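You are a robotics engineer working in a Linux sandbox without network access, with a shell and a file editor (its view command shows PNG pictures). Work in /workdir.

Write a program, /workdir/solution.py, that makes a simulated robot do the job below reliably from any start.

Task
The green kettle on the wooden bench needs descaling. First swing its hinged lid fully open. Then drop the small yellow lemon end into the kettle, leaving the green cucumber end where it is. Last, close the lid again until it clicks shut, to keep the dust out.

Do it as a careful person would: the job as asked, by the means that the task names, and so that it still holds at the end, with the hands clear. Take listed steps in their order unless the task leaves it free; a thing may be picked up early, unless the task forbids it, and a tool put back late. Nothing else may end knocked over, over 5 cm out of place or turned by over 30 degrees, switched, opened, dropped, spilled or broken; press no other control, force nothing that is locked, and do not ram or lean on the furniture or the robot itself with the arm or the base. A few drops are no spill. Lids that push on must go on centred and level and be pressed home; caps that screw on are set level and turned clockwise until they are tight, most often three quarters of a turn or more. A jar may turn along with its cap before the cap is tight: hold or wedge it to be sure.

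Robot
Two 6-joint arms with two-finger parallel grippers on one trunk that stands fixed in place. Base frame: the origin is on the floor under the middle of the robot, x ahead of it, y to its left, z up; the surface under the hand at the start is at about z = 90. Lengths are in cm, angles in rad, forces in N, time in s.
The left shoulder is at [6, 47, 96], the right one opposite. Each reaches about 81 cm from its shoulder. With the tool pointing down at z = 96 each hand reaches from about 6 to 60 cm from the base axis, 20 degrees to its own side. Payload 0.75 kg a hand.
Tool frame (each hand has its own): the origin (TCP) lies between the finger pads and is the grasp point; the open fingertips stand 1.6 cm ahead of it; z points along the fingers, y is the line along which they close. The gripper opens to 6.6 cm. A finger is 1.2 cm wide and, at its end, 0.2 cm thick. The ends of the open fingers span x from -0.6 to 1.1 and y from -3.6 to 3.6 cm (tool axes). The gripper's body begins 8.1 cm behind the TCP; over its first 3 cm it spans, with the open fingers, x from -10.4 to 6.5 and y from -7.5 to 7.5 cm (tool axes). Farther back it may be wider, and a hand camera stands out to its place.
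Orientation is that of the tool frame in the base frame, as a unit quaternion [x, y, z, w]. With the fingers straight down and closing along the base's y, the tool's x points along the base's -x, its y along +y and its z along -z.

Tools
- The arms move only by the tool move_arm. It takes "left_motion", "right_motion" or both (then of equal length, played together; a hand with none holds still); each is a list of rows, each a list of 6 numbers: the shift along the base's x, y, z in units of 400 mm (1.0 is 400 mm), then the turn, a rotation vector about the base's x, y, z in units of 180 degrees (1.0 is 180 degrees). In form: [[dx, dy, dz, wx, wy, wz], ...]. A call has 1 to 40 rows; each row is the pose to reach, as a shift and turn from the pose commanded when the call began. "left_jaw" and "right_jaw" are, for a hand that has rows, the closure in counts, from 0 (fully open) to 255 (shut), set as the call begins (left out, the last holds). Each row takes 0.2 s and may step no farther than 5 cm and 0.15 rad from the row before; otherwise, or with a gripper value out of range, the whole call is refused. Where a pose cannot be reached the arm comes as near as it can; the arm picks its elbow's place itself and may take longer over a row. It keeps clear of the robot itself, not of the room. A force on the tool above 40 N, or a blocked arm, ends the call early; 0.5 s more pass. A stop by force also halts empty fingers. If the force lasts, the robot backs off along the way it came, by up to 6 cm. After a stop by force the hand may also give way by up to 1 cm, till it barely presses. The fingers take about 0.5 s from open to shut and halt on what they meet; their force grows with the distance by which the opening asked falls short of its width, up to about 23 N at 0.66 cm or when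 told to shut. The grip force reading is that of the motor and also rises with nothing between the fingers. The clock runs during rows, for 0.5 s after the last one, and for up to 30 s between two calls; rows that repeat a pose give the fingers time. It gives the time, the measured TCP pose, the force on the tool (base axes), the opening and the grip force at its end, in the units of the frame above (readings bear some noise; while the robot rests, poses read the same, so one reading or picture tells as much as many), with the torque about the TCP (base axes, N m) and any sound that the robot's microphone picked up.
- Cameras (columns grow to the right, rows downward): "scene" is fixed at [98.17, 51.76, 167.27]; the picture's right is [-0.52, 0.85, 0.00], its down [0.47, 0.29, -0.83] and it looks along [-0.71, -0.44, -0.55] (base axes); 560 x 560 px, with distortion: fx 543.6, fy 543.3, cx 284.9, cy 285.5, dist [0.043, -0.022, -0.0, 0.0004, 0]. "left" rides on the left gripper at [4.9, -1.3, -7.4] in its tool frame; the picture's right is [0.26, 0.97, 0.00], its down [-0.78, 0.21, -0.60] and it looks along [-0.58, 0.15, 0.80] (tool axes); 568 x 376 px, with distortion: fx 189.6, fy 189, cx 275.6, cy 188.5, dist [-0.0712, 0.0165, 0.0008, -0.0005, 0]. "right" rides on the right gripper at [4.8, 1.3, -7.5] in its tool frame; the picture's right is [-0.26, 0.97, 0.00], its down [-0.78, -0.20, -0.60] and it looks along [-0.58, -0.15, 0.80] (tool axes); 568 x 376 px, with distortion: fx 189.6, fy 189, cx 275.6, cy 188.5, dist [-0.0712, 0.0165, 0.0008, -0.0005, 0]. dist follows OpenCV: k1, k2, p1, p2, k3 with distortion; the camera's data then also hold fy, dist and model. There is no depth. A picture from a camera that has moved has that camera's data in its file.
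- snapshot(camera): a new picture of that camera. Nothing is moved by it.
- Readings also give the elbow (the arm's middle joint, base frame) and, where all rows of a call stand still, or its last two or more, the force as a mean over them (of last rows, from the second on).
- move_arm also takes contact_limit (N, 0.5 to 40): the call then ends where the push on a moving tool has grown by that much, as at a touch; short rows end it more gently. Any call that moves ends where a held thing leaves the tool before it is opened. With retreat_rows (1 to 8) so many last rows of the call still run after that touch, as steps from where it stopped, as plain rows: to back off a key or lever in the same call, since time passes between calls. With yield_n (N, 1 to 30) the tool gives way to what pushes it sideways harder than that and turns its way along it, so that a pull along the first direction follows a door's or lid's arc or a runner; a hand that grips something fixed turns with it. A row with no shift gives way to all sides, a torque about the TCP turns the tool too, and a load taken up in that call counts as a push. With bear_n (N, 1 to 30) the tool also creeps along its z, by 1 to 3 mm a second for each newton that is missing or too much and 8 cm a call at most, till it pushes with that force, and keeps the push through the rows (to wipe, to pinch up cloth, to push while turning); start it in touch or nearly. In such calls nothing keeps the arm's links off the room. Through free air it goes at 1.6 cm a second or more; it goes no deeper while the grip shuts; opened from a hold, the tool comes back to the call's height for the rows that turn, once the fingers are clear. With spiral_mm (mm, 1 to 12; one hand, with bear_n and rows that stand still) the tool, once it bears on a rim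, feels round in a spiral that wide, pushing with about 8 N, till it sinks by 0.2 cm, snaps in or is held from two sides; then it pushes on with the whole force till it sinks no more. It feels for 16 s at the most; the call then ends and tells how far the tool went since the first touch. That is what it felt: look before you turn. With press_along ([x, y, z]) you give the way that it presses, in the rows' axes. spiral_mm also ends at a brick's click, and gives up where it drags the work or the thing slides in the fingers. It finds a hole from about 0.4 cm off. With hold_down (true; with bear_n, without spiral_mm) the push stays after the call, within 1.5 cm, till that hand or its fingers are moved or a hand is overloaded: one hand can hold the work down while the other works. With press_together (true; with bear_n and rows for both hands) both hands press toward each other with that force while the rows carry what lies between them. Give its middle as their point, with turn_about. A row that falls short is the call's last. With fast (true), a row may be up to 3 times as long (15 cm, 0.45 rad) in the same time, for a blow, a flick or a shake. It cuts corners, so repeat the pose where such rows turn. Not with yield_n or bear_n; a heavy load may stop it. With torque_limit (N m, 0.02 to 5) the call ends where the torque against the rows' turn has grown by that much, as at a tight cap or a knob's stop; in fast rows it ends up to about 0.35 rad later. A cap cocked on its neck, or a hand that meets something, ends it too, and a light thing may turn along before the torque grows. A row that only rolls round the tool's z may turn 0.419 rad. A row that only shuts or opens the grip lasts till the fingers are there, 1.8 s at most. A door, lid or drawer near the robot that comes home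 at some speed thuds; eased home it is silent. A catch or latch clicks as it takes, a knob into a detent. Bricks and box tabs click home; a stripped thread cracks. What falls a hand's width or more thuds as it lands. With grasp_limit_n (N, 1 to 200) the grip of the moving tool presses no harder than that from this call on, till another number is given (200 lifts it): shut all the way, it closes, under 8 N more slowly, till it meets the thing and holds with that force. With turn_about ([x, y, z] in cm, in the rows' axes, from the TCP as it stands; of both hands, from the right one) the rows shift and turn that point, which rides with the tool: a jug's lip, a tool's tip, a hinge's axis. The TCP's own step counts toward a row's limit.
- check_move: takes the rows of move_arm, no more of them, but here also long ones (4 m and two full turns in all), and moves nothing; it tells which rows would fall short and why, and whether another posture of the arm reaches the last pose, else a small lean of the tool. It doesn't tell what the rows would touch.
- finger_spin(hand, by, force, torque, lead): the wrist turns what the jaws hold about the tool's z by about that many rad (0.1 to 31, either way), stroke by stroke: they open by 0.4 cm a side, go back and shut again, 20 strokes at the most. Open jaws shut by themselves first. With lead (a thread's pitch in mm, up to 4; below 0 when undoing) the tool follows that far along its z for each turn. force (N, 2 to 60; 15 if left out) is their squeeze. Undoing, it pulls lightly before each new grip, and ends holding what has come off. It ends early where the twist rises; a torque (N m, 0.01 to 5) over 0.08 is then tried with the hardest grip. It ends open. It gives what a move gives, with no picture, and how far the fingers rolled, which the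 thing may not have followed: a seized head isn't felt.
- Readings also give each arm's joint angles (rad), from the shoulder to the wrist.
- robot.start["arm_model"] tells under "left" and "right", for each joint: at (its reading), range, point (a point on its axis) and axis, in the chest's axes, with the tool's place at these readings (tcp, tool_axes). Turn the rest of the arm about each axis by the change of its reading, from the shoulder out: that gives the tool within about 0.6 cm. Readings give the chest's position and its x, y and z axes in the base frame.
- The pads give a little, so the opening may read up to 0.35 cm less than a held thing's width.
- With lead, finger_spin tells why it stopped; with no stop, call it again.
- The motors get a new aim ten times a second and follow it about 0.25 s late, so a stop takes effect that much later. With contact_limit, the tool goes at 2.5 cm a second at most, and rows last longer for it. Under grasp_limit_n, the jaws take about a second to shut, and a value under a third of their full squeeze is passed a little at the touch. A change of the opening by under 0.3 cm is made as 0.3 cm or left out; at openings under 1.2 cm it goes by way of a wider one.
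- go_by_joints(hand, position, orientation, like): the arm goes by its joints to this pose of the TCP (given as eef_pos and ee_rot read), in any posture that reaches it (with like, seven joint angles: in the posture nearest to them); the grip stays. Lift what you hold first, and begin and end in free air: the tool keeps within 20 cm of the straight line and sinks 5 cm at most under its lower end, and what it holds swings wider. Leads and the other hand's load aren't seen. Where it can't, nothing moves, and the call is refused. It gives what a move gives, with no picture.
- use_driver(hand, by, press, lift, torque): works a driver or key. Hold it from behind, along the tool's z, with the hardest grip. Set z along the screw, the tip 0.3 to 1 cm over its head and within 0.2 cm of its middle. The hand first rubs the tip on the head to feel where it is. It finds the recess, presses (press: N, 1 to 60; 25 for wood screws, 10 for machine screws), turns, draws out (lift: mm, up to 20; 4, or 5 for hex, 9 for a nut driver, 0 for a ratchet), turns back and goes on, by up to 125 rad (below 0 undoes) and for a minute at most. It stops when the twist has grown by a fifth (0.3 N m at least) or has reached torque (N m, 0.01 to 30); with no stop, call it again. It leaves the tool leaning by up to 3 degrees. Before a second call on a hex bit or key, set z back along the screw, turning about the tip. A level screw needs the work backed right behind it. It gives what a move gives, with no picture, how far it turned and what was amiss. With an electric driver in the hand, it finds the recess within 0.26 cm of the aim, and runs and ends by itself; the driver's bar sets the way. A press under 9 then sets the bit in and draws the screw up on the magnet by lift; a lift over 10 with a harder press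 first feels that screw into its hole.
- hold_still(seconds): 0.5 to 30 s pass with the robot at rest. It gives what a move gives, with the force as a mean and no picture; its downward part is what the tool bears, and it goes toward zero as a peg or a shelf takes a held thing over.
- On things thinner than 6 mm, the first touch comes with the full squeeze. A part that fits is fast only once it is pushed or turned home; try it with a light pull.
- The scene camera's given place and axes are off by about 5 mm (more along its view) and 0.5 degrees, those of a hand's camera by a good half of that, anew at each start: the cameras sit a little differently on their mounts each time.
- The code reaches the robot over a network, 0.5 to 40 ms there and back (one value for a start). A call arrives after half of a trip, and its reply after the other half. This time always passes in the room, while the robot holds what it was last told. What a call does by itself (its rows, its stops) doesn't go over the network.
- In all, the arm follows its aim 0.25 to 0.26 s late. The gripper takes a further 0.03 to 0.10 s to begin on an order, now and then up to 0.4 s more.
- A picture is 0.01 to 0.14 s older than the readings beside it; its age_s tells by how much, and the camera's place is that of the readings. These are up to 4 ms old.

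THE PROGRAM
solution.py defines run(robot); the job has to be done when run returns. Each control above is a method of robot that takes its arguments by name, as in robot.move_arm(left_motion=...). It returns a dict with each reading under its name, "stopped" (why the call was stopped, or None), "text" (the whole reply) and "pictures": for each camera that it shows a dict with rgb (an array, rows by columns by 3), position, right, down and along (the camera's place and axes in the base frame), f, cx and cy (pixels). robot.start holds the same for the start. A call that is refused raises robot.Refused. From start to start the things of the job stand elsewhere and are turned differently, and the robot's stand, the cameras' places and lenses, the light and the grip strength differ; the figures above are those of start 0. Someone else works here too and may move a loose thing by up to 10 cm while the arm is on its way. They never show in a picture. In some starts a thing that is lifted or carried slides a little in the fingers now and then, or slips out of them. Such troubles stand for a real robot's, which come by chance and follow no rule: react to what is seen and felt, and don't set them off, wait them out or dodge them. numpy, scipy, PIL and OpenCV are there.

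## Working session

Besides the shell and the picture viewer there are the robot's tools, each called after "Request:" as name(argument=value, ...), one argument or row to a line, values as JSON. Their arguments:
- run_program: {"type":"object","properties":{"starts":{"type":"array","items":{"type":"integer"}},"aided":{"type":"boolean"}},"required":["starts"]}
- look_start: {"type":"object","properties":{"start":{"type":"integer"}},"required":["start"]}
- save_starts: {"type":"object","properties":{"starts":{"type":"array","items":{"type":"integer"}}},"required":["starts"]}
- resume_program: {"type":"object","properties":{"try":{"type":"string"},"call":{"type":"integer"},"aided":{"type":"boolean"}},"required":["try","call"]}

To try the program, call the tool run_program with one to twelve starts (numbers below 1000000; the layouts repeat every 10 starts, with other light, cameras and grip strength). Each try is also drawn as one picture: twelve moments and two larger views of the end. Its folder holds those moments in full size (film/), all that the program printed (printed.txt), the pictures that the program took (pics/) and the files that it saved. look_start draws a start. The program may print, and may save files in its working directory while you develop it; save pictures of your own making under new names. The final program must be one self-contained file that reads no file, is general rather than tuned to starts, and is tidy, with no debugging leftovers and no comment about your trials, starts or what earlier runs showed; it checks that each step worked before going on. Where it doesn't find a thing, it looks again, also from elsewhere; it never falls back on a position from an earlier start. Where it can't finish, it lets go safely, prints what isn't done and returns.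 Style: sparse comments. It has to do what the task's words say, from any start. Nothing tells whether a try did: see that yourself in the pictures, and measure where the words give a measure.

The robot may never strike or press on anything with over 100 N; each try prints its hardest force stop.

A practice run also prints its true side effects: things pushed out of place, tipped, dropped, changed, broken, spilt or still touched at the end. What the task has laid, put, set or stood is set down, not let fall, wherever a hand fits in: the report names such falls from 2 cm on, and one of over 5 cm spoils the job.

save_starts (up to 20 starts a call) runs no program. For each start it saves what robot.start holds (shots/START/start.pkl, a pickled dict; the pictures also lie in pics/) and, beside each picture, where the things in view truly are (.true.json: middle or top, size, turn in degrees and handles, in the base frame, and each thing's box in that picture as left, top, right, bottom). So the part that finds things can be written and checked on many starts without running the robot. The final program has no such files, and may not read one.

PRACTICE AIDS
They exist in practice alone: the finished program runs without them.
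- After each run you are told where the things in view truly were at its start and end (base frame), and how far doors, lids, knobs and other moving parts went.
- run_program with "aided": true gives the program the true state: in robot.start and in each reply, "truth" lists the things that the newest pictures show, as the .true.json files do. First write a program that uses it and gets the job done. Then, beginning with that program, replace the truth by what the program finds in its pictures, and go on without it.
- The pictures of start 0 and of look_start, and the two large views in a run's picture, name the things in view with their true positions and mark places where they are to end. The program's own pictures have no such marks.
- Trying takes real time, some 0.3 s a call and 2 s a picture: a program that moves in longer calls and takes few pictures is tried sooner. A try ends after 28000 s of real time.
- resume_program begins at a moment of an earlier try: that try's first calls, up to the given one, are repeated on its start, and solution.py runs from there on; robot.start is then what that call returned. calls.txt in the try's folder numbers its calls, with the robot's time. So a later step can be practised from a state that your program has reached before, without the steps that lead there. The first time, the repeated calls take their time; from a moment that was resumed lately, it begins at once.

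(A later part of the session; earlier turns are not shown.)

```bash
cd /workdir; wc src/*.py; cat src/build.sh; cat src/a_geo.py src/b_cam.py src/c_kettle.py
```

```text
   59   188  1456 src/a_geo.py
   67   436  3337 src/b_cam.py
  213  1439 10199 src/c_kettle.py
   50   286  2217 src/d_lemon.py
  170   839  7563 src/e_arm.py
   35   250  1936 src/f_head.py
  406  1933 17862 src/f_job.py
   43   221  1888 src/f_test.py
   46   230  1832 src/z_debug.py
 1089  5822 48290 total
cd /workdir/src; cat a_geo.py b_cam.py c_kettle.py d_lemon.py e_arm.py f_job.py z_debug.py > ../solution.py
"""Open the kettle's lid, drop the lemon end in, and close the lid until it clicks.

Lengths are in cm and poses are 4x4 matrices. The arms' readings are off by several
degrees, so each hand measures what it is about to touch with its own camera.
"""
import itertools

import cv2
import numpy as np
from scipy.spatial.transform import Rotation

BENCH = 90.0
UP = np.array([0.0, 0.0, 1.0])


class Failed(Exception):
    pass


# ---------------------------------------------------------------- geometry

def pose(position=(0, 0, 0), rotation=np.eye(3)):
    T = np.eye(4)
    T[:3, :3], T[:3, 3] = rotation, position
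    return T


def turn(vector):
    return Rotation.from_rotvec(vector).as_matrix()


def turn_between(A, B):
    return Rotation.from_matrix(B[:3, :3] @ A[:3, :3].T).as_rotvec()


def apply(T, points):
    return np.asarray(points, float) @ T[:3, :3].T + T[:3, 3]


def shifted(T, by):
    return pose(by) @ T


def twist(d):
    return pose(d[:3], turn(d[3:6]))


def unit(v):
    return v / (np.linalg.norm(v, axis=-1, keepdims=True) + 1e-12)


def tool(position, heading, pitch, camera_up=False):
    """Tool pose with level jaws; heading and downward pitch of the fingers in degrees."""
    a, p = np.radians([heading, pitch])
    z = np.array([np.cos(p) * np.cos(a), np.cos(p) * np.sin(a), -np.sin(p)])
    y = np.array([-np.sin(a), np.cos(a), 0]) * (-1 if camera_up else 1)
    return pose(position, np.c_[np.cross(y, z), y, z])


# ---------------------------------------------------------------- pictures

# Outlines of the open fingers in the left hand's picture; the right hand's is its mirror image.
FINGERS = [[(0, 112), (60, 126), (128, 133), (216, 123), (221, 130), (218, 142), (178, 225), (135, 312),
            (120, 320), (84, 376), (0, 376)],
           [(330, 162), (337, 154), (348, 166), (440, 205), (470, 212), (545, 240), (568, 270), (568, 376),
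            (385, 376), (364, 335), (345, 240)]]


class View:
    def __init__(self, name, picture):
        self.name, self.rgb = name, np.asarray(picture["rgb"])
        self.eye = np.array(picture["position"], float)
        axes = np.array([picture["right"], picture["down"], picture["along"]], float).T
        self.pose = pose(self.eye, Rotation.from_matrix(axes).as_matrix())
        self.focal = np.array([picture["f"], picture.get("fy", picture["f"])])
        self.centre = np.array([picture["cx"], picture["cy"]])
        self.dist = np.array(picture.get("dist", np.zeros(5)), float)
        hidden = np.zeros(self.rgb.shape[:2], np.uint8)
        if name != "scene":
            for outline in FINGERS:
                if name == "right":
                    outline = [(551 - u if 0 < u < 568 else 568 - u, v + 3) for u, v in outline]
                cv2.fillPoly(hidden, [np.array(outline, np.int32)], 1)
        self.free = 1 - cv2.dilate(hidden, np.ones((13, 13), np.uint8)).astype(np.float32)

    def project(self, points):
        c = (np.asarray(points, float) - self.eye) @ self.pose[:3, :3]
        depth = np.maximum(c[..., 2], 0.01)
        x, y = np.clip(c[..., 0] / depth, -3, 3), np.clip(c[..., 1] / depth, -3, 3)
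        k1, k2, p1, p2, k3 = self.dist
        r = np.minimum(x * x + y * y, 4)
        g = 1 + r * (k1 + r * (k2 + r * k3))
        bent = [x * g + 2 * p1 * x * y + p2 * (r + 2 * x * x), y * g + p1 * (r + 2 * y * y) + 2 * p2 * x * y]
        return np.stack(bent, -1) * self.focal + self.centre

    def rays(self, pixels):
        flat = (np.asarray(pixels, float).reshape(-1, 1, 2) - self.centre) / self.focal
        flat = cv2.undistortPoints(flat, np.eye(3), self.dist).reshape(-1, 2)
        return unit(np.c_[flat, np.ones(len(flat))]) @ self.pose[:3, :3].T

    def logs(self, blur):
        return np.log(cv2.GaussianBlur(self.rgb.astype(np.float32), (0, 0), blur) + 12)

    def gradients(self, blur):
        r, g, b = np.moveaxis(self.logs(blur), 2, 0)
        channels = np.dstack([(r + g + b) / 3, 2.5 * (g - r), 1.5 * (r - b)])
        return [cv2.Sobel(channels, -1, dx, 1 - dx, scale=1 / 8) * self.free[..., None] for dx in (1, 0)]

    def doubt(self, frame):
        """Covariance of the twist by which this camera's pose error displaces a frame."""
        if self.name == "scene":
            pivot, shift, angle = self.eye, 0.6, 0.01
        else:
            pivot, shift, angle = apply(self.pose, [0, 0, 9]), 1.0, 0.06
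        lever = apply(np.linalg.inv(frame), pivot)
        modes = np.diag([shift] * 3 + [angle] * 3)
        modes[:3, 3:] = angle * np.cross(lever, np.eye(3)).T
        return modes @ modes.T


def sample(image, pixels):
    shape = pixels.shape[:-1]
    uv = pixels.astype(np.float32).reshape(shape[0], -1, 2)
    return cv2.remap(image, uv[..., 0], uv[..., 1], cv2.INTER_LINEAR).reshape(shape + image.shape[2:])


# ---------------------------------------------------------------- the kettle

# The kettle's frame: origin under the body's axis, x towards the handle, z up.
HINGE = np.array([6.1, 0, 19.9])
KNOB = np.array([-1.3, 0, 22.15])
RIM_HEIGHT = 19.06
FULLY_OPEN = 82.0
TAPER = 0.1
ANY, DARK, LIGHT, GREEN = range(4)
HANDLE = np.array([(7.2, 17.5), (8.3, 17.65), (9.3, 17.75), (10.45, 17.55), (11.4, 16.9), (12.05, 15.95)]
                  + [(12.3 + 0.049 * i, 14.8 - 0.99 * i) for i in range(9)]
                  + [(12.45, 5.7), (11.8, 4.75), (10.85, 4.1), (9.7, 3.9), (8.6, 3.55)])


def lid_pose(angle):
    return pose(HINGE, turn([0, np.radians(angle), 0])) @ pose(-HINGE)


def wall(z):
    return 7.85 - TAPER * z


def spout(bearing):
    return np.exp(-(np.abs(np.pi - np.abs(bearing)) / 0.29) ** 1.72)


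def ring(radius, z, bearing, x=0.0):
    return np.c_[x + radius * np.cos(bearing), radius * np.sin(bearing), z + 0 * bearing]


def in_kettle(points, angle):
    x, y, z = np.moveaxis(points, -1, 0)
    bulge = 2.15 * spout(np.arctan2(y, x)) * np.clip((z - 15.5) / 4, 0, 1) ** 2
    inside = (z > 0) & (z < RIM_HEIGHT + 0.15) & (np.hypot(x, y) < wall(z) + bulge - 0.06)
    x, y, z = np.moveaxis(apply(np.linalg.inv(lid_pose(angle)), points), -1, 0)
    r = np.hypot(x, y)
    inside |= (r < 5.82) & (x > -4.24) & (z > 19.18) & (z < 20.43 - 0.7 * (r / 5.5) ** 2)
    return inside | (np.hypot(x - KNOB[0], y) < 1) & (np.abs(z - KNOB[2]) < 0.3)


def kettle_edges(eye, angle):
    """Edges seen from eye: points, outward normals, kinds of contrast, and which belong to the lid."""
    parts = []

    def add(points, thickness, outward, kind, lid=False, backed=None):
        outward = np.asarray(outward, float)
        if lid:
            points, outward = apply(lid_pose(angle), points), outward @ lid_pose(angle)[:3, :3].T
        normal = unit(np.cross(np.gradient(points, axis=0), points - eye))
        normal *= np.sign((normal * outward).sum(1, keepdims=True) + 1e-12)
        points = points + thickness * normal
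        sight = unit(eye - points)[:, None] * np.arange(0.5, 22, 0.35)[None, :, None]
        near = (points + 0.1 * normal)[:, None]
        seen = ~in_kettle(near + sight, angle).any(1)
        if backed is not None:
            seen &= in_kettle(near - sight, angle).any(1) == backed
        parts.append((points[seen], normal[seen], np.full(seen.sum(), kind), np.full(seen.sum(), lid)))

    shut = angle < 30
    facing = np.arctan2(eye[1], eye[0])
    half = np.arccos(np.clip(wall(eye[2]) / np.hypot(*eye[:2]), -0.9, 0.9))
    fan = np.linspace(-1, 1, 30)
    b = facing + 0.85 * half * fan
    add(ring(7.75, 1.03, b), 0, ring(1, -0.3, b), LIGHT)
    b = facing + 0.8 * min(half, 1.4) * fan
    add(ring(7.88, 0, b), 0, ring(1, -0.3, b), DARK)
    z = np.linspace(2.5, 16.5, 15)
    for b in (facing - half + 0 * z, facing + half + 0 * z):
        add(ring(wall(z), z, b), 0, ring(1, 0, b), ANY)
    b = (facing + 1.25 * fan + np.pi) % (2 * np.pi) - np.pi
    add(ring(5.98 + 2.16 * spout(b), 18.78 + 0.23 * spout(b), b), 0, ring(-0.3, 1, b), GREEN, backed=True)
    b = np.arange(-0.75, 0.76, 0.0875) if shut else np.arange(-2.7, 2.71, 0.0875)
    b = (b + 2 * np.pi) % (2 * np.pi) - np.pi
    add(ring(5.77 + 2.15 * spout(b), RIM_HEIGHT + 0.23 * spout(b), b), 0.12, ring(1, 0, b), ANY, backed=False)
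    b = np.linspace(-2.35, 2.35, 56)
    add(ring(5.61, 19.48, b, 0.07), 0.29, ring(1, 0, b), ANY, lid=True, backed=False)
    y = np.linspace(-2.8, 2.8, 12)
    add(np.c_[0 * y - 4.14, y, 0 * y + 19.6], 0.2, [-1, 0, 0], LIGHT if angle < 10 else ANY, lid=True)
    b = np.linspace(0, 2 * np.pi, 18, endpoint=False)
    add(ring(0.85, KNOB[2], b, KNOB[0]), 0.3, ring(1, 0, b), ANY, lid=True)
    handle = np.insert(HANDLE, 1, 0, axis=1)
    across = np.cross(np.gradient(handle, axis=0), handle - eye)
    add(handle, 1.03, across, DARK)
    add(handle, 1.03, -across, DARK)
    return [np.concatenate(column) for column in zip(*parts)]


def outline(view, K, angle):
    points, normals, kinds, on_lid = kettle_edges(apply(np.linalg.inv(K), view.eye), angle)
    pixels = view.project(apply(K, points))
    across = unit(view.project(apply(K, points + 0.05 * normals)) - pixels)
    return points, pixels, across, kinds, on_lid


def contrast(gradients, pixels, across, kinds):
    g = sample(gradients[0], pixels) * across[:, None, :1] + sample(gradients[1], pixels) * across[:, None, 1:]
    by_kind = [np.linalg.norm(g, axis=-1), g[..., 0], -g[..., 0], -g[..., 1]]
    return np.maximum(np.choose(kinds[:, None], by_kind), 0)


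def nearest_edges(gradients, pixels, across, kinds, width):
    steps = np.arange(-2.5 * width - 1, 2.5 * width + 1.01, 0.25)
    e = contrast(gradients, pixels[:, None] + steps[None, :, None] * across[:, None], across, kinds)
    peak = (e >= np.roll(e, -1, 1)) & (e > np.roll(e, 1, 1))
    score = peak * e / (e + 0.06) * np.exp(-0.5 * (steps / width) ** 2)
    return steps[score.argmax(1)], score.max(1)


def pixel_slopes(view, K, d, points):
    base = view.project(apply(K @ twist(d), points))
    return np.stack([view.project(apply(K @ twist(d + 1e-4 * e), points)) - base for e in np.eye(6)], -1) / 1e-4


def rough_fits(view, K, angle, stiffness, span):
    """Twists of K that put the outline on edges, found by sliding, scaling and rolling it in the picture."""
    gradients = view.gradients(1.5)
    points, pixels, across, kinds, _ = outline(view, K, angle)
    grid = np.arange(-span, span + 1, 2)
    slides = np.stack(np.meshgrid(grid, grid), -1).reshape(-1, 2)
    middle, tries = np.median(pixels, axis=0), []
    for scale in (0.9, 0.95, 1, 1.05, 1.1):
        for roll in (-0.1, -0.05, 0, 0.05, 0.1):
            placed = scale * (pixels - middle) @ turn([0, 0, roll])[:2, :2] + middle
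            e = contrast(gradients, placed[:, None] + slides, across, kinds)
            score = (e / (e + 0.05)).mean(0)
            tries.append((score.max(), placed + slides[score.argmax()]))
    twists = []
    for _, placed in sorted(tries, key=lambda t: -t[0])[:3]:
        d = np.zeros(6)
        for _ in range(4):
            J = pixel_slopes(view, K, d, points).reshape(-1, 6)
            miss = (placed - view.project(apply(K @ twist(d), points))).ravel()
            d = d + np.linalg.solve(0.002 * J.T @ J + stiffness, 0.002 * J.T @ miss - stiffness @ d)
        twists.append(d)
    return twists


def fit_kettle(view, K, angle, doubt, span=0):
    """Best pose near K for the edges in the picture, and how well they match (0 to 1)."""
    stiffness, gradients = np.linalg.inv(doubt), view.gradients(0.8)
    best = (K, 0.0)
    for d in [np.zeros(6)] + (rough_fits(view, K, angle, stiffness, span) if span else []):
        for width in (4, 4, 3, 3, 2, 2, 2, 1.5):
            points, pixels, across, kinds, _ = outline(view, K @ twist(d), angle)
            offset, score = nearest_edges(gradients, pixels, across, kinds, width)
            J = (pixel_slopes(view, K, d, points) * across[..., None]).sum(1)
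            step = np.zeros(6)
            for _ in range(4):
                weight = (score / max(1, width / 2)) ** 2 / (1 + ((offset - J @ step) / (width / 2)) ** 2)
                step = np.linalg.solve(J.T @ (J * weight[:, None]) + stiffness,
                                       J.T @ (weight * offset) - stiffness @ d)
            d = d + step
        in_view = sample(view.free, pixels[None])[0].sum()
        match = score.sum() / max(in_view, 0.6 * len(score), 60)
        if match > best[1]:
            best = (K @ twist(d), match)
    return best


def search_kettle(view, angle):
    """Kettle pose from a picture alone: green patches of its size propose places, the edges decide."""
    r, g, b = np.moveaxis(view.logs(1.2), 2, 0)
    green = ((g - r > 0.03) & (g - b > 0.08) & (g - b < 0.75)).astype(np.float32) * view.free
    dark = (np.maximum(np.maximum(r, g), b) < np.log(110)).astype(np.float32) * view.free * (1 - green)
    places = np.array([(x, y, BENCH) for x in range(24, 76) for y in range(-50, 51)], float)
    facing = np.arctan2(*(view.eye - places).T[1::-1])

    def share(mask, spots):
        points = [places + ring(radius, z, facing + bearing) for radius, z, bearing in spots]
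        return sample(mask, view.project(np.stack(points, 1))).mean(1)

    score = (share(green, [(wall(z), z, b) for z in (3, 7, 11, 15, 17) for b in (-1, -0.5, 0, 0.5, 1)])
             + 0.5 * share(dark, [(radius, 20, b) for radius in (2, 4) for b in range(6)])
             - 0.5 * share(green, [(wall(z) + 2, z, b) for z in (3, 9, 15) for b in (-1.5, 1.5)]))
    gradients = view.gradients(1.5)
    grid = np.arange(-8, 9, 2)
    slides = np.stack(np.meshgrid(grid, grid), -1).reshape(-1, 2)
    guesses = []
    for _ in range(3):
        place = places[score.argmax()]
        if score.max() < 0.45:
            break
        score[np.linalg.norm(places - place, axis=1) < 6] = 0
        for yaw in range(0, 360, 15):
            K = pose(place, turn(np.radians(yaw) * UP))
            _, pixels, across, kinds, _ = outline(view, K, angle)
            e = contrast(gradients, pixels[:, None] + slides, across, kinds)
            guesses.append(((e / (e + 0.05)).mean(0).max(), K))
    on_bench = np.diag([3, 3, 0, 0, 0, 0.2]) ** 2
    span = 10 if view.name == "scene" else 20
    fits = [fit_kettle(view, K, angle, view.doubt(K) + on_bench, span)
            for _, K in sorted(guesses, key=lambda guess: -guess[0])[:4]]
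    return max(fits, key=lambda fit: fit[1], default=(None, 0.0))


def lid_angle(view, K, angles):
    """Which of these lid angles the picture bears out best."""
    gradients = view.gradients(0.8)

    def support(angle):
        _, pixels, across, kinds, on_lid = outline(view, K, angle)
        score = nearest_edges(gradients, pixels, across, kinds, 1.5)[1][on_lid]
        return score.sum() / max(sample(view.free, pixels[None])[0][on_lid].sum(), 25)

    return max(angles, key=support)


def standing(K, eye):
    """K stood upright on the bench without changing where it appears from eye."""
    foot = eye + (K[:3, 3] - eye) * (BENCH - eye[2]) / (K[2, 3] - eye[2])
    return pose(foot, turn(UP * np.arctan2(K[1, 0], K[0, 0])))
```

```bash
cd /workdir; cat src/d_lemon.py src/e_arm.py src/z_debug.py; cat dev/t_lemon.py
```

```text
# ---------------------------------------------------------------- the lemon and cucumber ends

END_SHAPE = np.vstack([ring(radius, z, np.linspace(0, 2 * np.pi, 16, endpoint=False))
                       for radius, z in ((1.47, 0), (1.25, 1.35), (0.6, 1.75))])


def patch(pixels):
    m = cv2.moments(cv2.convexHull(np.float32(pixels)))
    area = max(m["m00"], 1e-6)
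    return np.array([m["m10"], m["m01"]]) / area, area


def find_ends(view, yellow, saturation=0.65):
    """Where yellow or green end pieces stand, ranged by their apparent size."""
    r, g, b = np.moveaxis(view.logs(0.6), 2, 0)
    mask = (r - g > -0.12) & (2 * g - b - r > saturation) if yellow else (r - g < -0.14) & (g - b > 0.4)
    count, labels, stats, _ = cv2.connectedComponentsWithStats(mask.astype(np.uint8), connectivity=4)
    found = []
    for label in np.flatnonzero(stats[1:count, 4] >= 25) + 1:
        v, u = np.nonzero(labels == label)
        middle, area = patch(np.c_[u, v])
        area += 1.1 * np.sqrt(area)
        if len(u) < 0.7 * area or max(np.ptp(u), np.ptp(v)) > 2.2 * min(np.ptp(u), np.ptp(v)):
            continue
        if yellow and np.percentile((r - g)[v, u], 25) > 0.24:
            continue
        sight = view.rays(middle)[0]
        place = view.eye + sight * view.focal[0] * 2.5 / np.sqrt(area) - 0.8 * UP
        for _ in range(4):
            drawn_middle, drawn_area = patch(view.project(place + END_SHAPE))
            distance = np.linalg.norm(place + 0.8 * UP - view.eye)
            place += distance * (sight * np.sqrt(drawn_area / area) - view.rays(drawn_middle)[0])
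        found.append(place)
    return found


def ends_on_bench(view, yellow):
    found = []
    for place in find_ends(view, yellow):
        distance = np.linalg.norm(place - view.eye)
        stretch = (BENCH - view.eye[2]) / min(place[2] - view.eye[2], -1e-6)
        if 0.68 < stretch < 1.25 or abs(place[2] - BENCH) < 3.5:
            found.append(place if distance < 25 else view.eye + (place - view.eye) * stretch)
    return [place for place in found if 15 < place[0] < 66 and abs(place[1]) < 60]


def nearest(places, to):
    return min(places, key=lambda place: np.linalg.norm(place - to), default=None)


# ---------------------------------------------------------------- the arms

# Joint angles near each posture. FLIPPED has the camera on top and leaves room to roll with the lid.
PLAIN = (0.5, 0, 0, 1.5, 0, 1.2, 0)
SIDEWAYS = (0.5, 0.3, 0, 1.3, 1.5, 1.0, 1.55)
FLIPPED = (0.5, 0.3, 0, 1.3, -1.5, -1.0, -1.7)
JOINT_STIFFNESS = 100.0 * np.array([165, 235, np.inf, 350, 55, 75, 50])
# How far each joint's aim has to lead it while it turns backwards and forwards.
JOINT_LEAD = 0.001 * np.array([[-2, -32, 0, -15, -5, -8, -6], [3, -3, 0, 3, 5, 6, 6]])
STRAIGHT_ELBOW = 0.3
WRIST = np.array([0, 0, -20.0])
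WIDE = 6.6


def between(A, B, step, turn_step):
    shift, w = B[:3, 3] - A[:3, 3], turn_between(A, B)
    count = int(max(np.linalg.norm(shift) / step, np.linalg.norm(w) / turn_step)) + 1
    return [pose(A[:3, 3] + shift * i / count, turn(w * i / count) @ A[:3, :3]) for i in range(1, count + 1)]


def back(T, distance):
    return T @ pose([0, 0, -distance])


class Rig:
    """The robot, its latest readings and what it has heard."""

    def __init__(self, robot):
        self.robot, self.readings, self.heard = robot, dict(robot.start), []
        self.arms = [Arm(self, name) for name in ("left", "right")]

    def take(self, reply):
        self.readings.update(reply)
        self.heard += [line for line in reply["text"].splitlines() if line.startswith("heard")]
        if reply["stopped"]:
            for arm in self.arms:
                arm.aim = arm.pose
        return reply["stopped"]

    def look(self, camera):
        return View(camera, self.robot.snapshot(camera=camera)["pictures"][camera])


class Arm:
    def __init__(self, rig, name):
        self.rig, self.name, self.side = rig, name, 1 if name == "left" else -1
        model = rig.readings["arm_model"][name]
        self.links = list(zip(*(np.array(model[key], float) for key in ("at", "axis", "point"))))
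        self.tip = pose(model["tcp"], Rotation.from_matrix(np.array(model["tool_axes"]).T).as_matrix())
        self.chest = pose(rig.readings["chest position"], np.array(rig.readings["chest axes"]).T)
        self.shoulder = apply(self.chest, model["point"][1])
        self.aim, self.posture, self.lead = self.pose, PLAIN, JOINT_LEAD.copy()

    def reading(self, key):
        return np.array(self.rig.readings[f"{self.name}_{key}"], float)

    @property
    def pose(self):
        return pose(self.reading("eef_pos"), Rotation.from_quat(self.reading("ee_rot")).as_matrix())

    @property
    def opening(self):
        return float(self.reading("opening"))

    def look(self):
        return self.rig.look(self.name)

    def stretch(self, T):
        return np.linalg.norm(apply(T, WRIST) - self.shoulder)

    def bearing(self, point):
        return np.degrees(np.arctan2(point[1] - self.shoulder[1], point[0] - self.shoulder[0]))

    def forward(self, joints):
        """Tool pose and Jacobian (shift rows, then turn rows) at these joint angles."""
        T, axes, points = self.chest, [], []
        for angle, (at, axis, point) in zip(joints, self.links):
            axes.append(T[:3, :3] @ axis)
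            points.append(apply(T, point))
            T = T @ pose(point, turn(axis * (angle - at))) @ pose(-point)
        T = T @ self.tip
        return T, np.vstack([np.cross(axes, T[:3, 3] - np.array(points)).T, np.array(axes).T])

    def inverse(self, goal, near=None):
        joints = self.reading("joint angles") if near is None else np.array(near, float)
        weight = np.array([1, 1, 1, 20, 20, 20])
        for _ in range(40):
            T, J = self.forward(joints)
            J = J * weight[:, None]
            miss = weight * np.r_[goal[:3, 3] - T[:3, 3], turn_between(T, goal)]
            step = J.T @ np.linalg.solve(J @ J.T + np.eye(6), miss)
            joints = joints + step * min(1, 0.3 / (np.abs(step).max() + 1e-9))
            joints[3] = max(joints[3], STRAIGHT_ELBOW)
            if np.abs(step).max() < 1e-4:
                break
        return joints

    def send(self, aims, pause=2, opening=None, **options):
        """Play these aims; returns why the robot stopped early, or None."""
        rows = [self.aim]
        for aim in aims:
            rows += between(rows[-1], aim, 4.5, 0.14)
        rows = rows[1:] + rows[-1:] * pause
        if opening is not None:
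            options[f"{self.name}_jaw"] = int(np.clip(255 * (1 - opening / WIDE), 0, 255))
        for first in range(0, len(rows), 40):
            part = rows[first:first + 40]
            motion = [np.r_[(T[:3, 3] - self.aim[:3, 3]) / 40, turn_between(self.aim, T) / np.pi].tolist()
                      for T in part]
            self.aim = part[-1]
            stopped = self.rig.take(self.rig.robot.move_arm(**{f"{self.name}_motion": motion}, **options))
            if stopped:
                return stopped
        return None

    def move(self, *goals, step=3.0, free=True, **options):
        """Go through the goals on straight lines, leading each joint by its friction lag."""
        joints = self.inverse(self.pose)
        lead = np.clip(self.inverse(self.aim) - joints, *self.lead)
        path, aims, run = [self.pose], [], np.zeros(7)
        for goal in goals:
            path += between(path[-1], goal, step, 0.04 * step)
        for T in path[1:]:
            change = self.inverse(T, joints) - joints
            joints = joints + change
            run = np.where(run * change > 0, run + change, change)
            lead = np.where(run > 0.002, self.lead[1], np.where(run < -0.002, self.lead[0], lead))
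            aims.append(self.forward(joints + lead)[0])
        stopped = self.send(aims, **options)
        if free and not stopped:
            lag = self.inverse(self.aim) - self.inverse(self.pose)
            for lead, turned in zip(self.lead, (run < -0.03, run > 0.03)):
                lead[turned] += 0.7 * np.clip(lag - lead, -0.025, 0.025)[turned]
            self.lead.sort(axis=0)
        return stopped

    def travel(self, *goals, within=1.0, **options):
        for _ in range(3):
            if self.move(*goals, **options):
                options["step"] = 1.5
                goals = goals[np.argmin([np.linalg.norm((T - self.pose)[:3, 3]) for T in goals]):]
                continue
            goals = goals[-1:]
            if np.linalg.norm((goals[0] - self.pose)[:3, 3]) < within:
                return
        if np.linalg.norm((goals[-1] - self.pose)[:3, 3]) > within + 2:
            raise Failed(f"the {self.name} hand did not get to its place")

    def push(self, T, force):
        """Aim so that the soft joints push with this force while the tool is held at T."""
        joints = self.inverse(T)
        strain = self.forward(joints)[1][:3].T @ force / JOINT_STIFFNESS
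        aim = self.forward(joints + strain)[0]
        return self.send(between(self.aim, aim, 1.5, 0.05), pause=1)

    def jaws(self, opening, **options):
        return self.send([], pause=5, opening=opening, **options)

    def change_posture(self, goal, posture):
        start, end = self.reading("joint angles"), self.inverse(goal, posture)
        count = int(np.abs(end - start).max() / 1.1) + 1
        for i in range(1, count + 1):
            joints = start + (end - start) * i / count
            self.aim = self.forward(joints)[0]
            self.rig.take(self.rig.robot.go_by_joints(
                hand=self.name, position=self.aim[:3, 3].tolist(), like=joints.tolist(),
                orientation=Rotation.from_matrix(self.aim[:3, :3]).as_quat().tolist()))
        self.posture = posture




# ======== debug layer ========
import pickle as _pk, re as _re
np.set_printoptions(precision=2, suppress=True, linewidth=200)
_run = run
_kept = []
_R = None
VERBOSE = True
_out = []
def say(*a): _out.append(' '.join(str(x) for x in a))
def dbg(*a): say('  *', *a)
def keep(v, K, angle): _kept.append((_R.n, v.name, K, angle))
def _show(T):
    out = []
    for t in T or []:
        if t['name'] == 'kettle lid': out.append(f"lid {t.get('now')}")
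        if t['name'] in ('kettle', 'lemon end'): out.append(f"{t['name'][:3]} {t['centre']} {t.get('yaw')}")
    return '; '.join(out)
def truth():
    if _R.aided: _R.snapshot(camera='scene')
class _Spy:
    def __init__(s, r): s.r = r; s.start = r.start; s.n = 0; s.aided = 'truth' in r.start; s.log = []
    def __getattr__(s, k):
        f = getattr(s.r, k)
        def g(**a):
            s.n += 1
            r = f(**a)
            s.log.append((s.n, k, a, {x: y for x, y in r.items() if x != 'pictures'}))
            extra = [l for l in r['text'].split('\n') if l and not l.startswith(('left', 'right', 'chest', 't:', 'taken', 'stopped', 'truth'))]
            if k == 'snapshot':
                if s.aided and VERBOSE: say(f"#{s.n} snap {a['camera']}", _show(r.get('truth')))
            elif k != 'check_move':
                h = a.get('hand') or ('left' if 'left_motion' in a else 'right')
                if VERBOSE or r['stopped'] or extra:
                    say(f"#{s.n} {k[:4]} {h[0]}", np.array(r[h + '_eef_pos']), 'F', np.array(r[h + '_force']).round(0), 'op', r[h + '_opening'], r['stopped'] or '', extra or '')
            return r
        return g
def run(robot):
    global _R
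    _R = _Spy(robot)
    try:
        _run(_R)
    finally:
        _pk.dump((_kept, _R.log), open('kept.pkl', 'wb'))
        open('trace.txt', 'w').write('\n'.join(_out) + '\n')
import sys; sys.path.insert(0,'/workdir/dev')
from ovl import *
exec(open('/workdir/src/d_lemon.py').read())
for s in sorted(int(s) for s in os.listdir('/workdir/shots')):
    f=f'/workdir/shots/{s}/pics/000_scene.png'; v=loadv(f); T=json.load(open(f[:-4]+'.true.json')); T=T if isinstance(T,list) else T['things']
    T={t['name']:np.array(t['centre']) for t in T}
    print(s,[(p-T.get('lemon end',0))[:2] for p in ends_on_bench(v,True)],[(p-T.get('cucumber end',0))[:2] for p in ends_on_bench(v,False)], [round((90-v.eye[2])/(p[2]-v.eye[2]),2) for p in find_ends(v,True) if 'lemon end' in T and np.linalg.norm(p-T['lemon end'])<30])
if len(sys.argv)>1:
  for s in range(1,7):
    for f in sorted(glob.glob(f'/workdir/runs/009_start{s}/pics/*_left.png'))[-4:]:
        v=loadv(f); print(s,ends_on_bench(v,True),ends_on_bench(v,False))
```

```bash
cd /workdir; cat src/f_job.py; cat dev/ovl.py
```

```text
# ---------------------------------------------------------------- where the hands go

# Points on the gripper (fingers, rail, camera, and the housing opposite the camera), in the tool's frame.
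GRIPPER = np.array([(x, side * y, z) for side in (-1, 1) for x, y, z in
                    [(0, 2.9, 1.6), (1.4, 4.2, -1.5), (-1.4, 4.2, -1.5), (2.7, 5.8, -5.5), (-2.7, 5.8, -5.5)]
                    + [(x, y, z) for z in (-8.1, -11) for x, y in
                       [(2.5, 7.5), (-2.5, 7.5), (2.5, 4), (-2.5, 4), (6.5, 3), (-6.5, 2.2), (-10.4, 2.2)]]])
# Balls (x, y, z, radius) that cover the kettle with its open lid, spout, switch and handle.
KETTLE_BALLS = np.array([(0, 0, z, wall(z)) for z in range(1, 16, 2)]
                        + [(*p, 1.2) for p in ring(4.9, 18.3, np.arange(0, 6.28, 0.4))]
                        + [(-6.3, 0, 18, 1.8), (5.5, -9.5, 2, 3)]
                        + [(5.3, y, z, 1.8) for y in (-4, -2, 0, 2, 4) for z in (21.5, 24, 26.5, 29)]
                        + [(x, 0, z, 1.2) for x, z in HANDLE])
LONGEST_STRETCH = 59.4


def gap(T, balls):
    return (np.linalg.norm(apply(T, GRIPPER)[:, None] - balls[:, :3], axis=2) - balls[:, 3]).min()


def beside(arm, position, pitch, heading=76):
    """A camera-up pose in the kettle's frame, pointing in from the arm's own side."""
    return tool(position, -heading * arm.side, pitch, camera_up=True)


def lookout(arm, distance=18):
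    return back(beside(arm, [-1.5, 0, 25], 18), distance)


def knob_grip(arm, pitch):
    """The knob lies 1 cm into the jaws, and the wedge-shaped fingers just touch the lid's edge."""
    return back(beside(arm, KNOB + UP * (0.35 - 0.1 * pitch + 0.2), pitch, 101), -1)


def lid_fork(arm, angle, depth=0.0):
    """The jaws lie either side of the lid's edge; the hand rolls less than the lid, to spare the wrist."""
    position = apply(lid_pose(angle), [-1, arm.side * (4.2 - depth), 19.3])
    roll = np.interp(angle, [15, FULLY_OPEN], [-65, -8])
    return pose(position, turn([0, np.radians(roll), 0])) @ beside(arm, [0, 0, 0], 0, 90)


def fingertips_at(point, heading, pitch):
    return back(tool(point, heading, pitch), 1.6)


def lemon_grasp(arm, lemon, K, cucumbers):
    """The way to take the lemon end that keeps the gripper clear of the kettle and the cucumber end."""
    def grasp(swing, pitch):
        return fingertips_at(lemon + 0.5 * UP, arm.bearing(lemon) + swing, pitch) @ pose([0, 0, 0.2])

    def merit(choice):
        T = grasp(*choice)
        way = [back(T, distance) for distance in (0, 3, 7, 14)]
        room = 2 * min(3, *(gap(np.linalg.inv(K) @ P, KETTLE_BALLS) for P in way))
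        room += sum(min(2, *(gap(P, np.array([[*(c + 0.6 * UP), 1.5]])) for P in way)) for c in cucumbers)
        return room - 0.02 * abs(choice[0]) - 0.02 * abs(choice[1] - 65) - max(0, arm.stretch(T) - 57)

    return grasp(*max(((swing, pitch) for swing in range(-60, 61, 10) for pitch in (50, 55, 60, 65, 72)), key=merit))


def drop_pose(arm, K):
    point = apply(K, [-1, 0, RIM_HEIGHT + 2])
    poses = [fingertips_at(point, arm.bearing(point), pitch) for pitch in (45, 40, 35, 30, 25, 20)]
    return next((T for T in poses if arm.stretch(T) < 56.5), poses[-1])


def short_of(T, distance, rise):
    return shifted(T, rise * UP - distance * unit(T[:3, 2] * [1, 1, 0]))


# ---------------------------------------------------------------- the job

class Job:
    def __init__(self, robot):
        self.rig = Rig(robot)
        self.arms = self.rig.arms
        self.kettle = {}  # the kettle's pose as each arm's own readings have it
        self.lemon = None
        self.cucumbers = []

    def other(self, arm):
        return self.arms[arm is self.arms[0]]

    def lid_hand(self):
        return min(self.arms, key=lambda a: a.stretch(self.kettle["bench"] @ lid_pose(FULLY_OPEN) @ knob_grip(a, 5)))

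    # ---- looking

    def survey(self):
        """Pictures of the bench from more and more places."""
        yield self.rig.look("scene")
        for arm in self.arms:
            yield arm.look()
        for heading in (40, 15, 60):
            for arm in self.arms:
                self.withdraw(arm)
                reach = 36 * turn(-arm.side * np.radians(heading) * UP)[:, 0]
                arm.change_posture(tool([*(arm.shoulder + reach)[:2], BENCH + 30], -arm.side * heading, 70), PLAIN)
                yield arm.look()
            yield self.rig.look("scene")

    def note_kettle(self, K, eye):
        self.kettle = dict.fromkeys(("bench", "left", "right"), standing(K, eye))

    def find_kettle(self, angle, views):
        for view in views:
            K, match = search_kettle(view, angle)
            dbg('search', view.name, match)
            if match > 0.45:
                return self.note_kettle(K, view.eye)
        raise Failed("the kettle was not found")

    def sight_kettle(self, arm, angle, span):
        """Measure the kettle with this hand's camera; returns how far its top is from where it was expected."""
        view, expected = arm.look(), self.kettle[arm.name]
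        K, match = fit_kettle(view, expected, angle, view.doubt(expected), span)
        dbg('see', arm.name, angle, apply(K, 19 * UP), np.degrees(Rotation.from_matrix(K[:3, :3]).as_rotvec()), 'off', apply(K, 19 * UP) - apply(expected, 19 * UP), round(match, 2)); keep(view, K, angle)
        if match < 0.36:
            self.find_kettle(angle, itertools.chain([view], self.survey()))
            return np.inf
        self.kettle[arm.name] = K
        self.view = view
        return np.linalg.norm(apply(K, 19 * UP) - apply(expected, 19 * UP))

    def approach(self, arm, posture, stations, angle):
        """Step through poses in the kettle's frame, measuring the kettle anew at each; start over if it moved."""
        for _ in range(4):
            for i, station in enumerate(stations):
                goal = self.kettle[arm.name] @ station
                if arm.posture != posture:
                    self.withdraw(arm)
                    arm.change_posture(goal, posture)
                else:
                    arm.travel(goal, opening=WIDE)
                if self.sight_kettle(arm, angle, 16 if i else 36) > (2.5 if i else 8):
                    break
            else:
                return self.kettle[arm.name]
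        raise Failed("the kettle could not be measured")

    def lid_is_open(self, arm, expected):
        K = self.approach(arm, FLIPPED if arm.posture == FLIPPED else SIDEWAYS, [lookout(arm)], expected)
        angle = lid_angle(self.view, K, (0, 3, 20, 40, 60, 70, 76, FULLY_OPEN))
        dbg('lid angle', angle)
        return angle > 70

    def find_lemon(self, views):
        for view in views:
            lemons = ends_on_bench(view, True)
            K = self.kettle["bench"]
            lemons = [p for p in lemons if np.linalg.norm((p - K[:3, 3])[:2]) > 7]
            if lemons:
                self.lemon = nearest(lemons, K[:3, 3] if self.lemon is None else self.lemon)
                self.cucumbers = ends_on_bench(view, False) or self.cucumbers
                return True
        return False

    def withdraw(self, arm):
        """Back the hand off if it is near the kettle or the bench."""
        if arm.pose[2, 3] < BENCH + 15:
            arm.travel(shifted(back(arm.pose, 6), 10 * UP), within=2)
        if self.kettle and np.linalg.norm((arm.pose - self.kettle[arm.name])[:2, 3]) < 12:
            arm.travel(short_of(arm.pose, 12, 3), within=2)

    # ---- opening the lid

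    def hold_kettle(self, arm):
        """Bear down on the spout, for the catch is stronger than the kettle is heavy."""
        posture = FLIPPED if arm.posture == FLIPPED else SIDEWAYS
        K = self.approach(arm, posture, [lookout(arm), lookout(arm, 5)], 0)
        rest = K @ beside(arm, [-6.5, 0, 20], 20)
        arm.travel(shifted(rest, 3.5 * UP), opening=0, within=0.6)
        arm.move(rest, step=1.5, free=False)
        arm.push(rest, -25 * UP)
        miss = np.linalg.norm((arm.pose - rest)[:3, 3])
        dbg('holder', apply(np.linalg.inv(K), arm.pose[:3, 3]))
        return rest if miss < 1.3 else None

    def take_knob(self, arm):
        far = knob_grip(arm, 5)
        K = self.approach(arm, FLIPPED, [shifted(back(far, 12), 6 * UP), shifted(back(far, 3.5), 3.5 * UP)], 0)
        pitch = next((p for p in np.arange(10, 2, -0.5)
                      if arm.stretch(K @ lid_pose(FULLY_OPEN) @ knob_grip(arm, p)) < LONGEST_STRETCH), 2)
        grip = K @ knob_grip(arm, pitch)
        arm.travel(shifted(grip, 2.2 * UP), opening=3.8, within=0.4, step=2)
        arm.move(shifted(grip, -0.7 * UP), step=1, free=False)
        arm.jaws(0, grasp_limit_n=200)
        dbg('knob', pitch, apply(np.linalg.inv(grip), arm.pose[:3, 3]), arm.opening)
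        return holds_knob(arm)

    def swing_open(self, hand, holder, rest):
        K, held = self.kettle[hand.name], hand.pose
        grip = np.linalg.inv(K) @ held

        def swing(*angles):
            stopped = hand.move(*[K @ lid_pose(a) @ grip for a in angles], step=1.2, free=False)
            if stopped and holds_knob(hand):
                holder.push(rest, -25 * UP)

        def angle():
            now, shut = apply(np.linalg.inv(K), hand.pose[:3, 3]) - HINGE, grip[:3, 3] - HINGE
            return np.degrees(np.arctan2(now[2], -now[0]) - np.arctan2(shut[2], -shut[0]))

        for force in range(10, 36, 2):
            hand.push(held, force * K[:3, 2])
            dbg('pull', force, round(angle(), 1), hand.opening)
            if angle() > 2.5 and holds_knob(hand):
                swing(14)
            if angle() > 9 or not holds_knob(hand):
                break
        if angle() <= 9 or not holds_knob(hand):
            if holds_knob(hand):
                hand.move(held, step=1, free=False)
            return
        for end in (40, 65, FULLY_OPEN, FULLY_OPEN + 3, FULLY_OPEN + 5):
            before = angle()
            if holds_knob(hand):
                swing(*np.arange(end, before, -6)[::-1], end)
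            dbg('swing', end, round(angle(), 1), hand.stretch(hand.pose)); truth()
            if end > FULLY_OPEN and before > FULLY_OPEN - 5 and angle() - before < 1.5:
                break

    def release_knob(self, arm):
        arm.jaws(WIDE - 1)
        clear = arm.pose @ pose([1, 0, -2])
        arm.move(clear, back(clear, 9), step=1.5, opening=WIDE)

    def open_lid(self):
        for _ in range(4):
            hand = self.lid_hand()
            holder = self.other(hand)
            self.approach(hand, FLIPPED, [lookout(hand)], 0)
            rest = self.hold_kettle(holder)
            if rest is not None:
                if self.take_knob(hand):
                    self.swing_open(hand, holder, rest)
                self.release_knob(hand)
            holder.move(shifted(holder.pose, 3.5 * UP), step=1.5, free=False)
            self.withdraw(holder)
            if self.lid_is_open(hand, FULLY_OPEN):
                return
        raise Failed("the lid would not stay open")

    # ---- the lemon end

    def go_round_kettle(self, arm, goal):
        K = np.linalg.inv(self.kettle[arm.name])
        way = [goal]
        if min(gap(K @ T, KETTLE_BALLS) for T in between(arm.pose, goal, 2, 0.1)) < 1.5:
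            way = [shifted(T, 10 * unit((arm.shoulder - T[:3, 3]) * [1, 1, 0])) for T in (arm.pose, goal)] + way
        return way

    def take_lemon(self, arm):
        for _ in range(4):
            grasp = lemon_grasp(arm, self.lemon, self.kettle[arm.name], self.cucumbers)
            for distance in (15, 8, 3.5):
                arm.travel(*self.go_round_kettle(arm, back(grasp, distance)), opening=WIDE)
                before, view = self.lemon, arm.look()
                if not self.find_lemon([view]):
                    return False
                dbg('lemon', distance, self.lemon, self.cucumbers)
                if distance == 15:
                    grasp = lemon_grasp(arm, self.lemon, self.kettle[arm.name], self.cucumbers)
                else:
                    grasp = shifted(grasp, self.lemon - before)
                if np.linalg.norm(self.lemon - before) > (6 if distance == 15 else 2):
                    arm.travel(back(arm.pose, 15 - distance))
                    break
            else:
                arm.travel(back(grasp, 2.2), opening=5.4, within=0.35, step=1.5)
                arm.move(grasp, step=1, free=False)
                arm.jaws(0, grasp_limit_n=6)
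                dbg('grasp', apply(np.linalg.inv(grasp), arm.pose[:3, 3]), arm.opening)
                if holds_lemon(arm):
                    arm.move(back(grasp, 5), step=1.5, free=False)
                    return holds_lemon(arm)
                arm.jaws(5.4)
                arm.travel(back(grasp, 8))
        return False

    def carry_lemon(self, arm, watcher):
        """Bring the lemon end over the opening and let go; False if it was lost or had to be put back."""
        home = back(arm.pose, -5)
        drop = drop_pose(arm, self.kettle[arm.name])
        arm.move(*self.go_round_kettle(arm, short_of(drop, 10, 2)))
        before = self.kettle[watcher.name]
        if holds_lemon(arm) and not (self.sight_kettle(watcher, FULLY_OPEN, 16) < 1.5 and lid_angle(
                self.view, self.kettle[watcher.name], (3, FULLY_OPEN)) > 70):
            arm.travel(*self.go_round_kettle(arm, back(home, 5)), home)
            arm.jaws(5.4)
            return False
        for goal in (short_of(drop, 10, 2), shifted(drop, 1.5 * UP), drop):
            for _ in range(3):
                if holds_lemon(arm) and np.linalg.norm((goal - arm.pose)[:3, 3]) > 1:
                    arm.move(goal, step=2)
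        released = holds_lemon(arm)
        truth()
        if released:
            arm.jaws(4.4)
        if np.linalg.norm((arm.pose - drop)[:2, 3]) < 9:
            arm.travel(shifted(arm.pose, 2 * UP), short_of(drop, 14, 4), step=2)
        return released

    def lemon_inside(self, arm):
        posture = FLIPPED if arm.posture == FLIPPED else SIDEWAYS
        K = self.approach(arm, posture, [lookout(arm)], FULLY_OPEN)
        for x, y in ((-1.8, -4), (-3.5, -1.5)):
            over = K @ beside(arm, [x, y * arm.side, 29.5], 25)
            arm.travel(back(over, 10), over)
            places = [apply(np.linalg.inv(K), p) for p in find_ends(arm.look(), True, 0.4)]
            dbg('inside', places)
            inside = any(np.hypot(*p[:2]) < 7.5 and p[2] < 12 for p in places)
            arm.travel(back(over, 10))
            if inside:
                return True
        return False

    def put_lemon_in(self):
        for attempt in range(8):
            if (attempt or self.lemon is None) and not self.find_lemon(self.survey()):
                raise Failed("the lemon end was not found")
            arm = min(self.arms, key=lambda a: np.linalg.norm(a.shoulder - self.lemon))
            watcher = self.other(arm)
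            if not self.lid_is_open(watcher, FULLY_OPEN):
                self.open_lid()
                continue
            K = self.kettle["bench"]
            self.approach(arm, PLAIN, [np.linalg.inv(K) @ short_of(drop_pose(arm, K), 14, 3)], FULLY_OPEN)
            if not self.take_lemon(arm):
                self.withdraw(arm)
                continue
            self.carry_lemon(arm, watcher)
            self.withdraw(arm)
            if self.lemon_inside(self.lid_hand()):
                return
        raise Failed("the lemon end did not get into the kettle")

    # ---- closing the lid

    def lower_lid(self, arm):
        posture = FLIPPED if arm.posture == FLIPPED else SIDEWAYS
        K = self.approach(arm, posture, [lookout(arm), lid_fork(arm, FULLY_OPEN, -8)], FULLY_OPEN)
        arm.travel(K @ lid_fork(arm, FULLY_OPEN - 3), step=1.5, within=0.6)
        truth()
        arm.jaws(3.2)
        truth()
        for part in (np.arange(72, 45, -6), np.arange(42, 23, -6)):
            arm.move(*[K @ lid_fork(arm, angle) for angle in part], step=1.2)
            truth()
        arm.move(K @ lid_fork(arm, 17, -2), step=0.6)
        truth()
        arm.move(K @ lid_fork(arm, 14, -4), step=0.6)
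        truth()
        arm.travel(K @ lid_fork(arm, 25, -10))

    def press_lid(self, arm):
        posture = FLIPPED if arm.posture == FLIPPED else SIDEWAYS
        K = self.approach(arm, posture, [lookout(arm), lookout(arm, 5)], 3)
        rest = K @ beside(arm, KNOB + 1.1 * UP, 20)
        arm.travel(shifted(rest, 2.5 * UP), opening=0, within=0.6)
        arm.move(rest, step=1, free=False)
        for force in range(4, 34, 4):
            if self.clicked() or arm.push(rest, -force * UP):
                break
        dbg('press', force); truth()
        arm.move(shifted(rest, 3 * UP), step=1.5, free=False)
        arm.travel(K @ lookout(arm, 6), opening=WIDE)

    def clicked(self):
        return any("click" in line for line in self.rig.heard)

    def close_lid(self):
        self.rig.heard.clear()
        arm = self.lid_hand()
        for _ in range(3):
            if self.lid_is_open(arm, FULLY_OPEN):
                self.lower_lid(arm)
            self.press_lid(arm)
            self.sight_kettle(arm, 0, 16)
            angle = lid_angle(self.view, self.kettle[arm.name], np.arange(-2, 6, 0.5))
            dbg('final angle', angle)
            self.withdraw(arm)
            if self.clicked():
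                return
        raise Failed("the lid did not click shut")


def holds_knob(arm):
    return 1.2 < arm.opening < 2.5


def holds_lemon(arm):
    return 1.2 < arm.opening < 3.5


def run(robot):
    job = Job(robot)
    first = View("scene", robot.start["pictures"]["scene"])
    try:
        job.find_kettle(0, itertools.chain([first], job.survey()))
        job.find_lemon([first])
        job.open_lid()
        job.put_lemon_in()
        job.close_lid()
    except Failed as problem:
        print("Not done:", problem)
import sys,pickle,glob,json,os
exec(''.join(open(f'/workdir/src/{n}.py').read() for n in ('a_geo','b_cam','c_kettle')))
np.set_printoptions(precision=2,suppress=True,linewidth=200)
def loadv(f):
    p=json.load(open(f[:-4]+'.json')); p['rgb']=cv2.imread(f)[:,:,::-1].copy(); return View(f[:-4].split('_')[-1],p)
def snaps(run):
    kept,log=pickle.load(open(f'{run}/kept.pkl','rb'))
    F=sorted(glob.glob(f'{run}/pics/*.png'))[3:]
    N=[l[0] for l in log if l[1]=='snapshot']
    return kept,log,dict(zip(N,F))
def draw(v,K=None,angle=0,size=500,tag='',box=None,pts=None,gamma=.65):
    if K is not None:
        _,uv,_,kinds,_=outline(v,K,angle)
        if box is None:
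            u=np.clip(uv,0,v.rgb.shape[1::-1]); box=(*((u.max(0)+u.min(0))/2),np.ptp(u,axis=0).max()/2+12)
    cx,cy,e=box; s=size/(2*e)
    im=cv2.warpAffine(v.rgb,np.array([[s,0,(e-cx+.5)*s-.5],[0,s,(e-cy+.5)*s-.5]]),(size,size),flags=cv2.INTER_CUBIC)
    im=(255*(im/255.)**gamma).astype(np.uint8)
    col=[(255,0,0),(0,255,255),(255,255,0),(255,0,255)]
    def dot(u,c): 
        if np.abs(u).max()<3000: cv2.circle(im,tuple(int(x*16) for x in (u-[cx-e,cy-e]+.5)*s-.5),18,c,-1,cv2.LINE_AA,4)
    if K is not None:
        for u,k in zip(uv,kinds): dot(u,col[k])
    for u in (pts if pts is not None else []): dot(u,(0,255,0))
    cv2.putText(im,tag,(3,14),0,.5,(255,255,255)); return im
def sheet(ims,cols,out='/tmp/m.png'):
    h=max(i.shape[0] for i in ims); w=max(i.shape[1] for i in ims)
    M=np.zeros((h*((len(ims)+cols-1)//cols),w*cols,3),np.uint8)
    for k,i in enumerate(ims): M[h*(k//cols):h*(k//cols)+i.shape[0],w*(k%cols):w*(k%cols)+i.shape[1]]=i
    cv2.imwrite(out,M[:,:,::-1])
if __name__=='__main__':
    run=sys.argv[1]; kept,log,F=snaps(run); ims=[]
    K={k[0]:k for k in kept}
    for n in (map(int,sys.argv[2:]) if len(sys.argv)>2 else K):
        v=loadv(F[n])
        ims.append(draw(v,K[n][2],K[n][3],tag=f'#{n} {v.name}') if n in K else draw(v,box=(276,170,110) if v.name!='scene' else (280,280,280),tag=f'#{n} {v.name}'))
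    sheet(ims,3)
```

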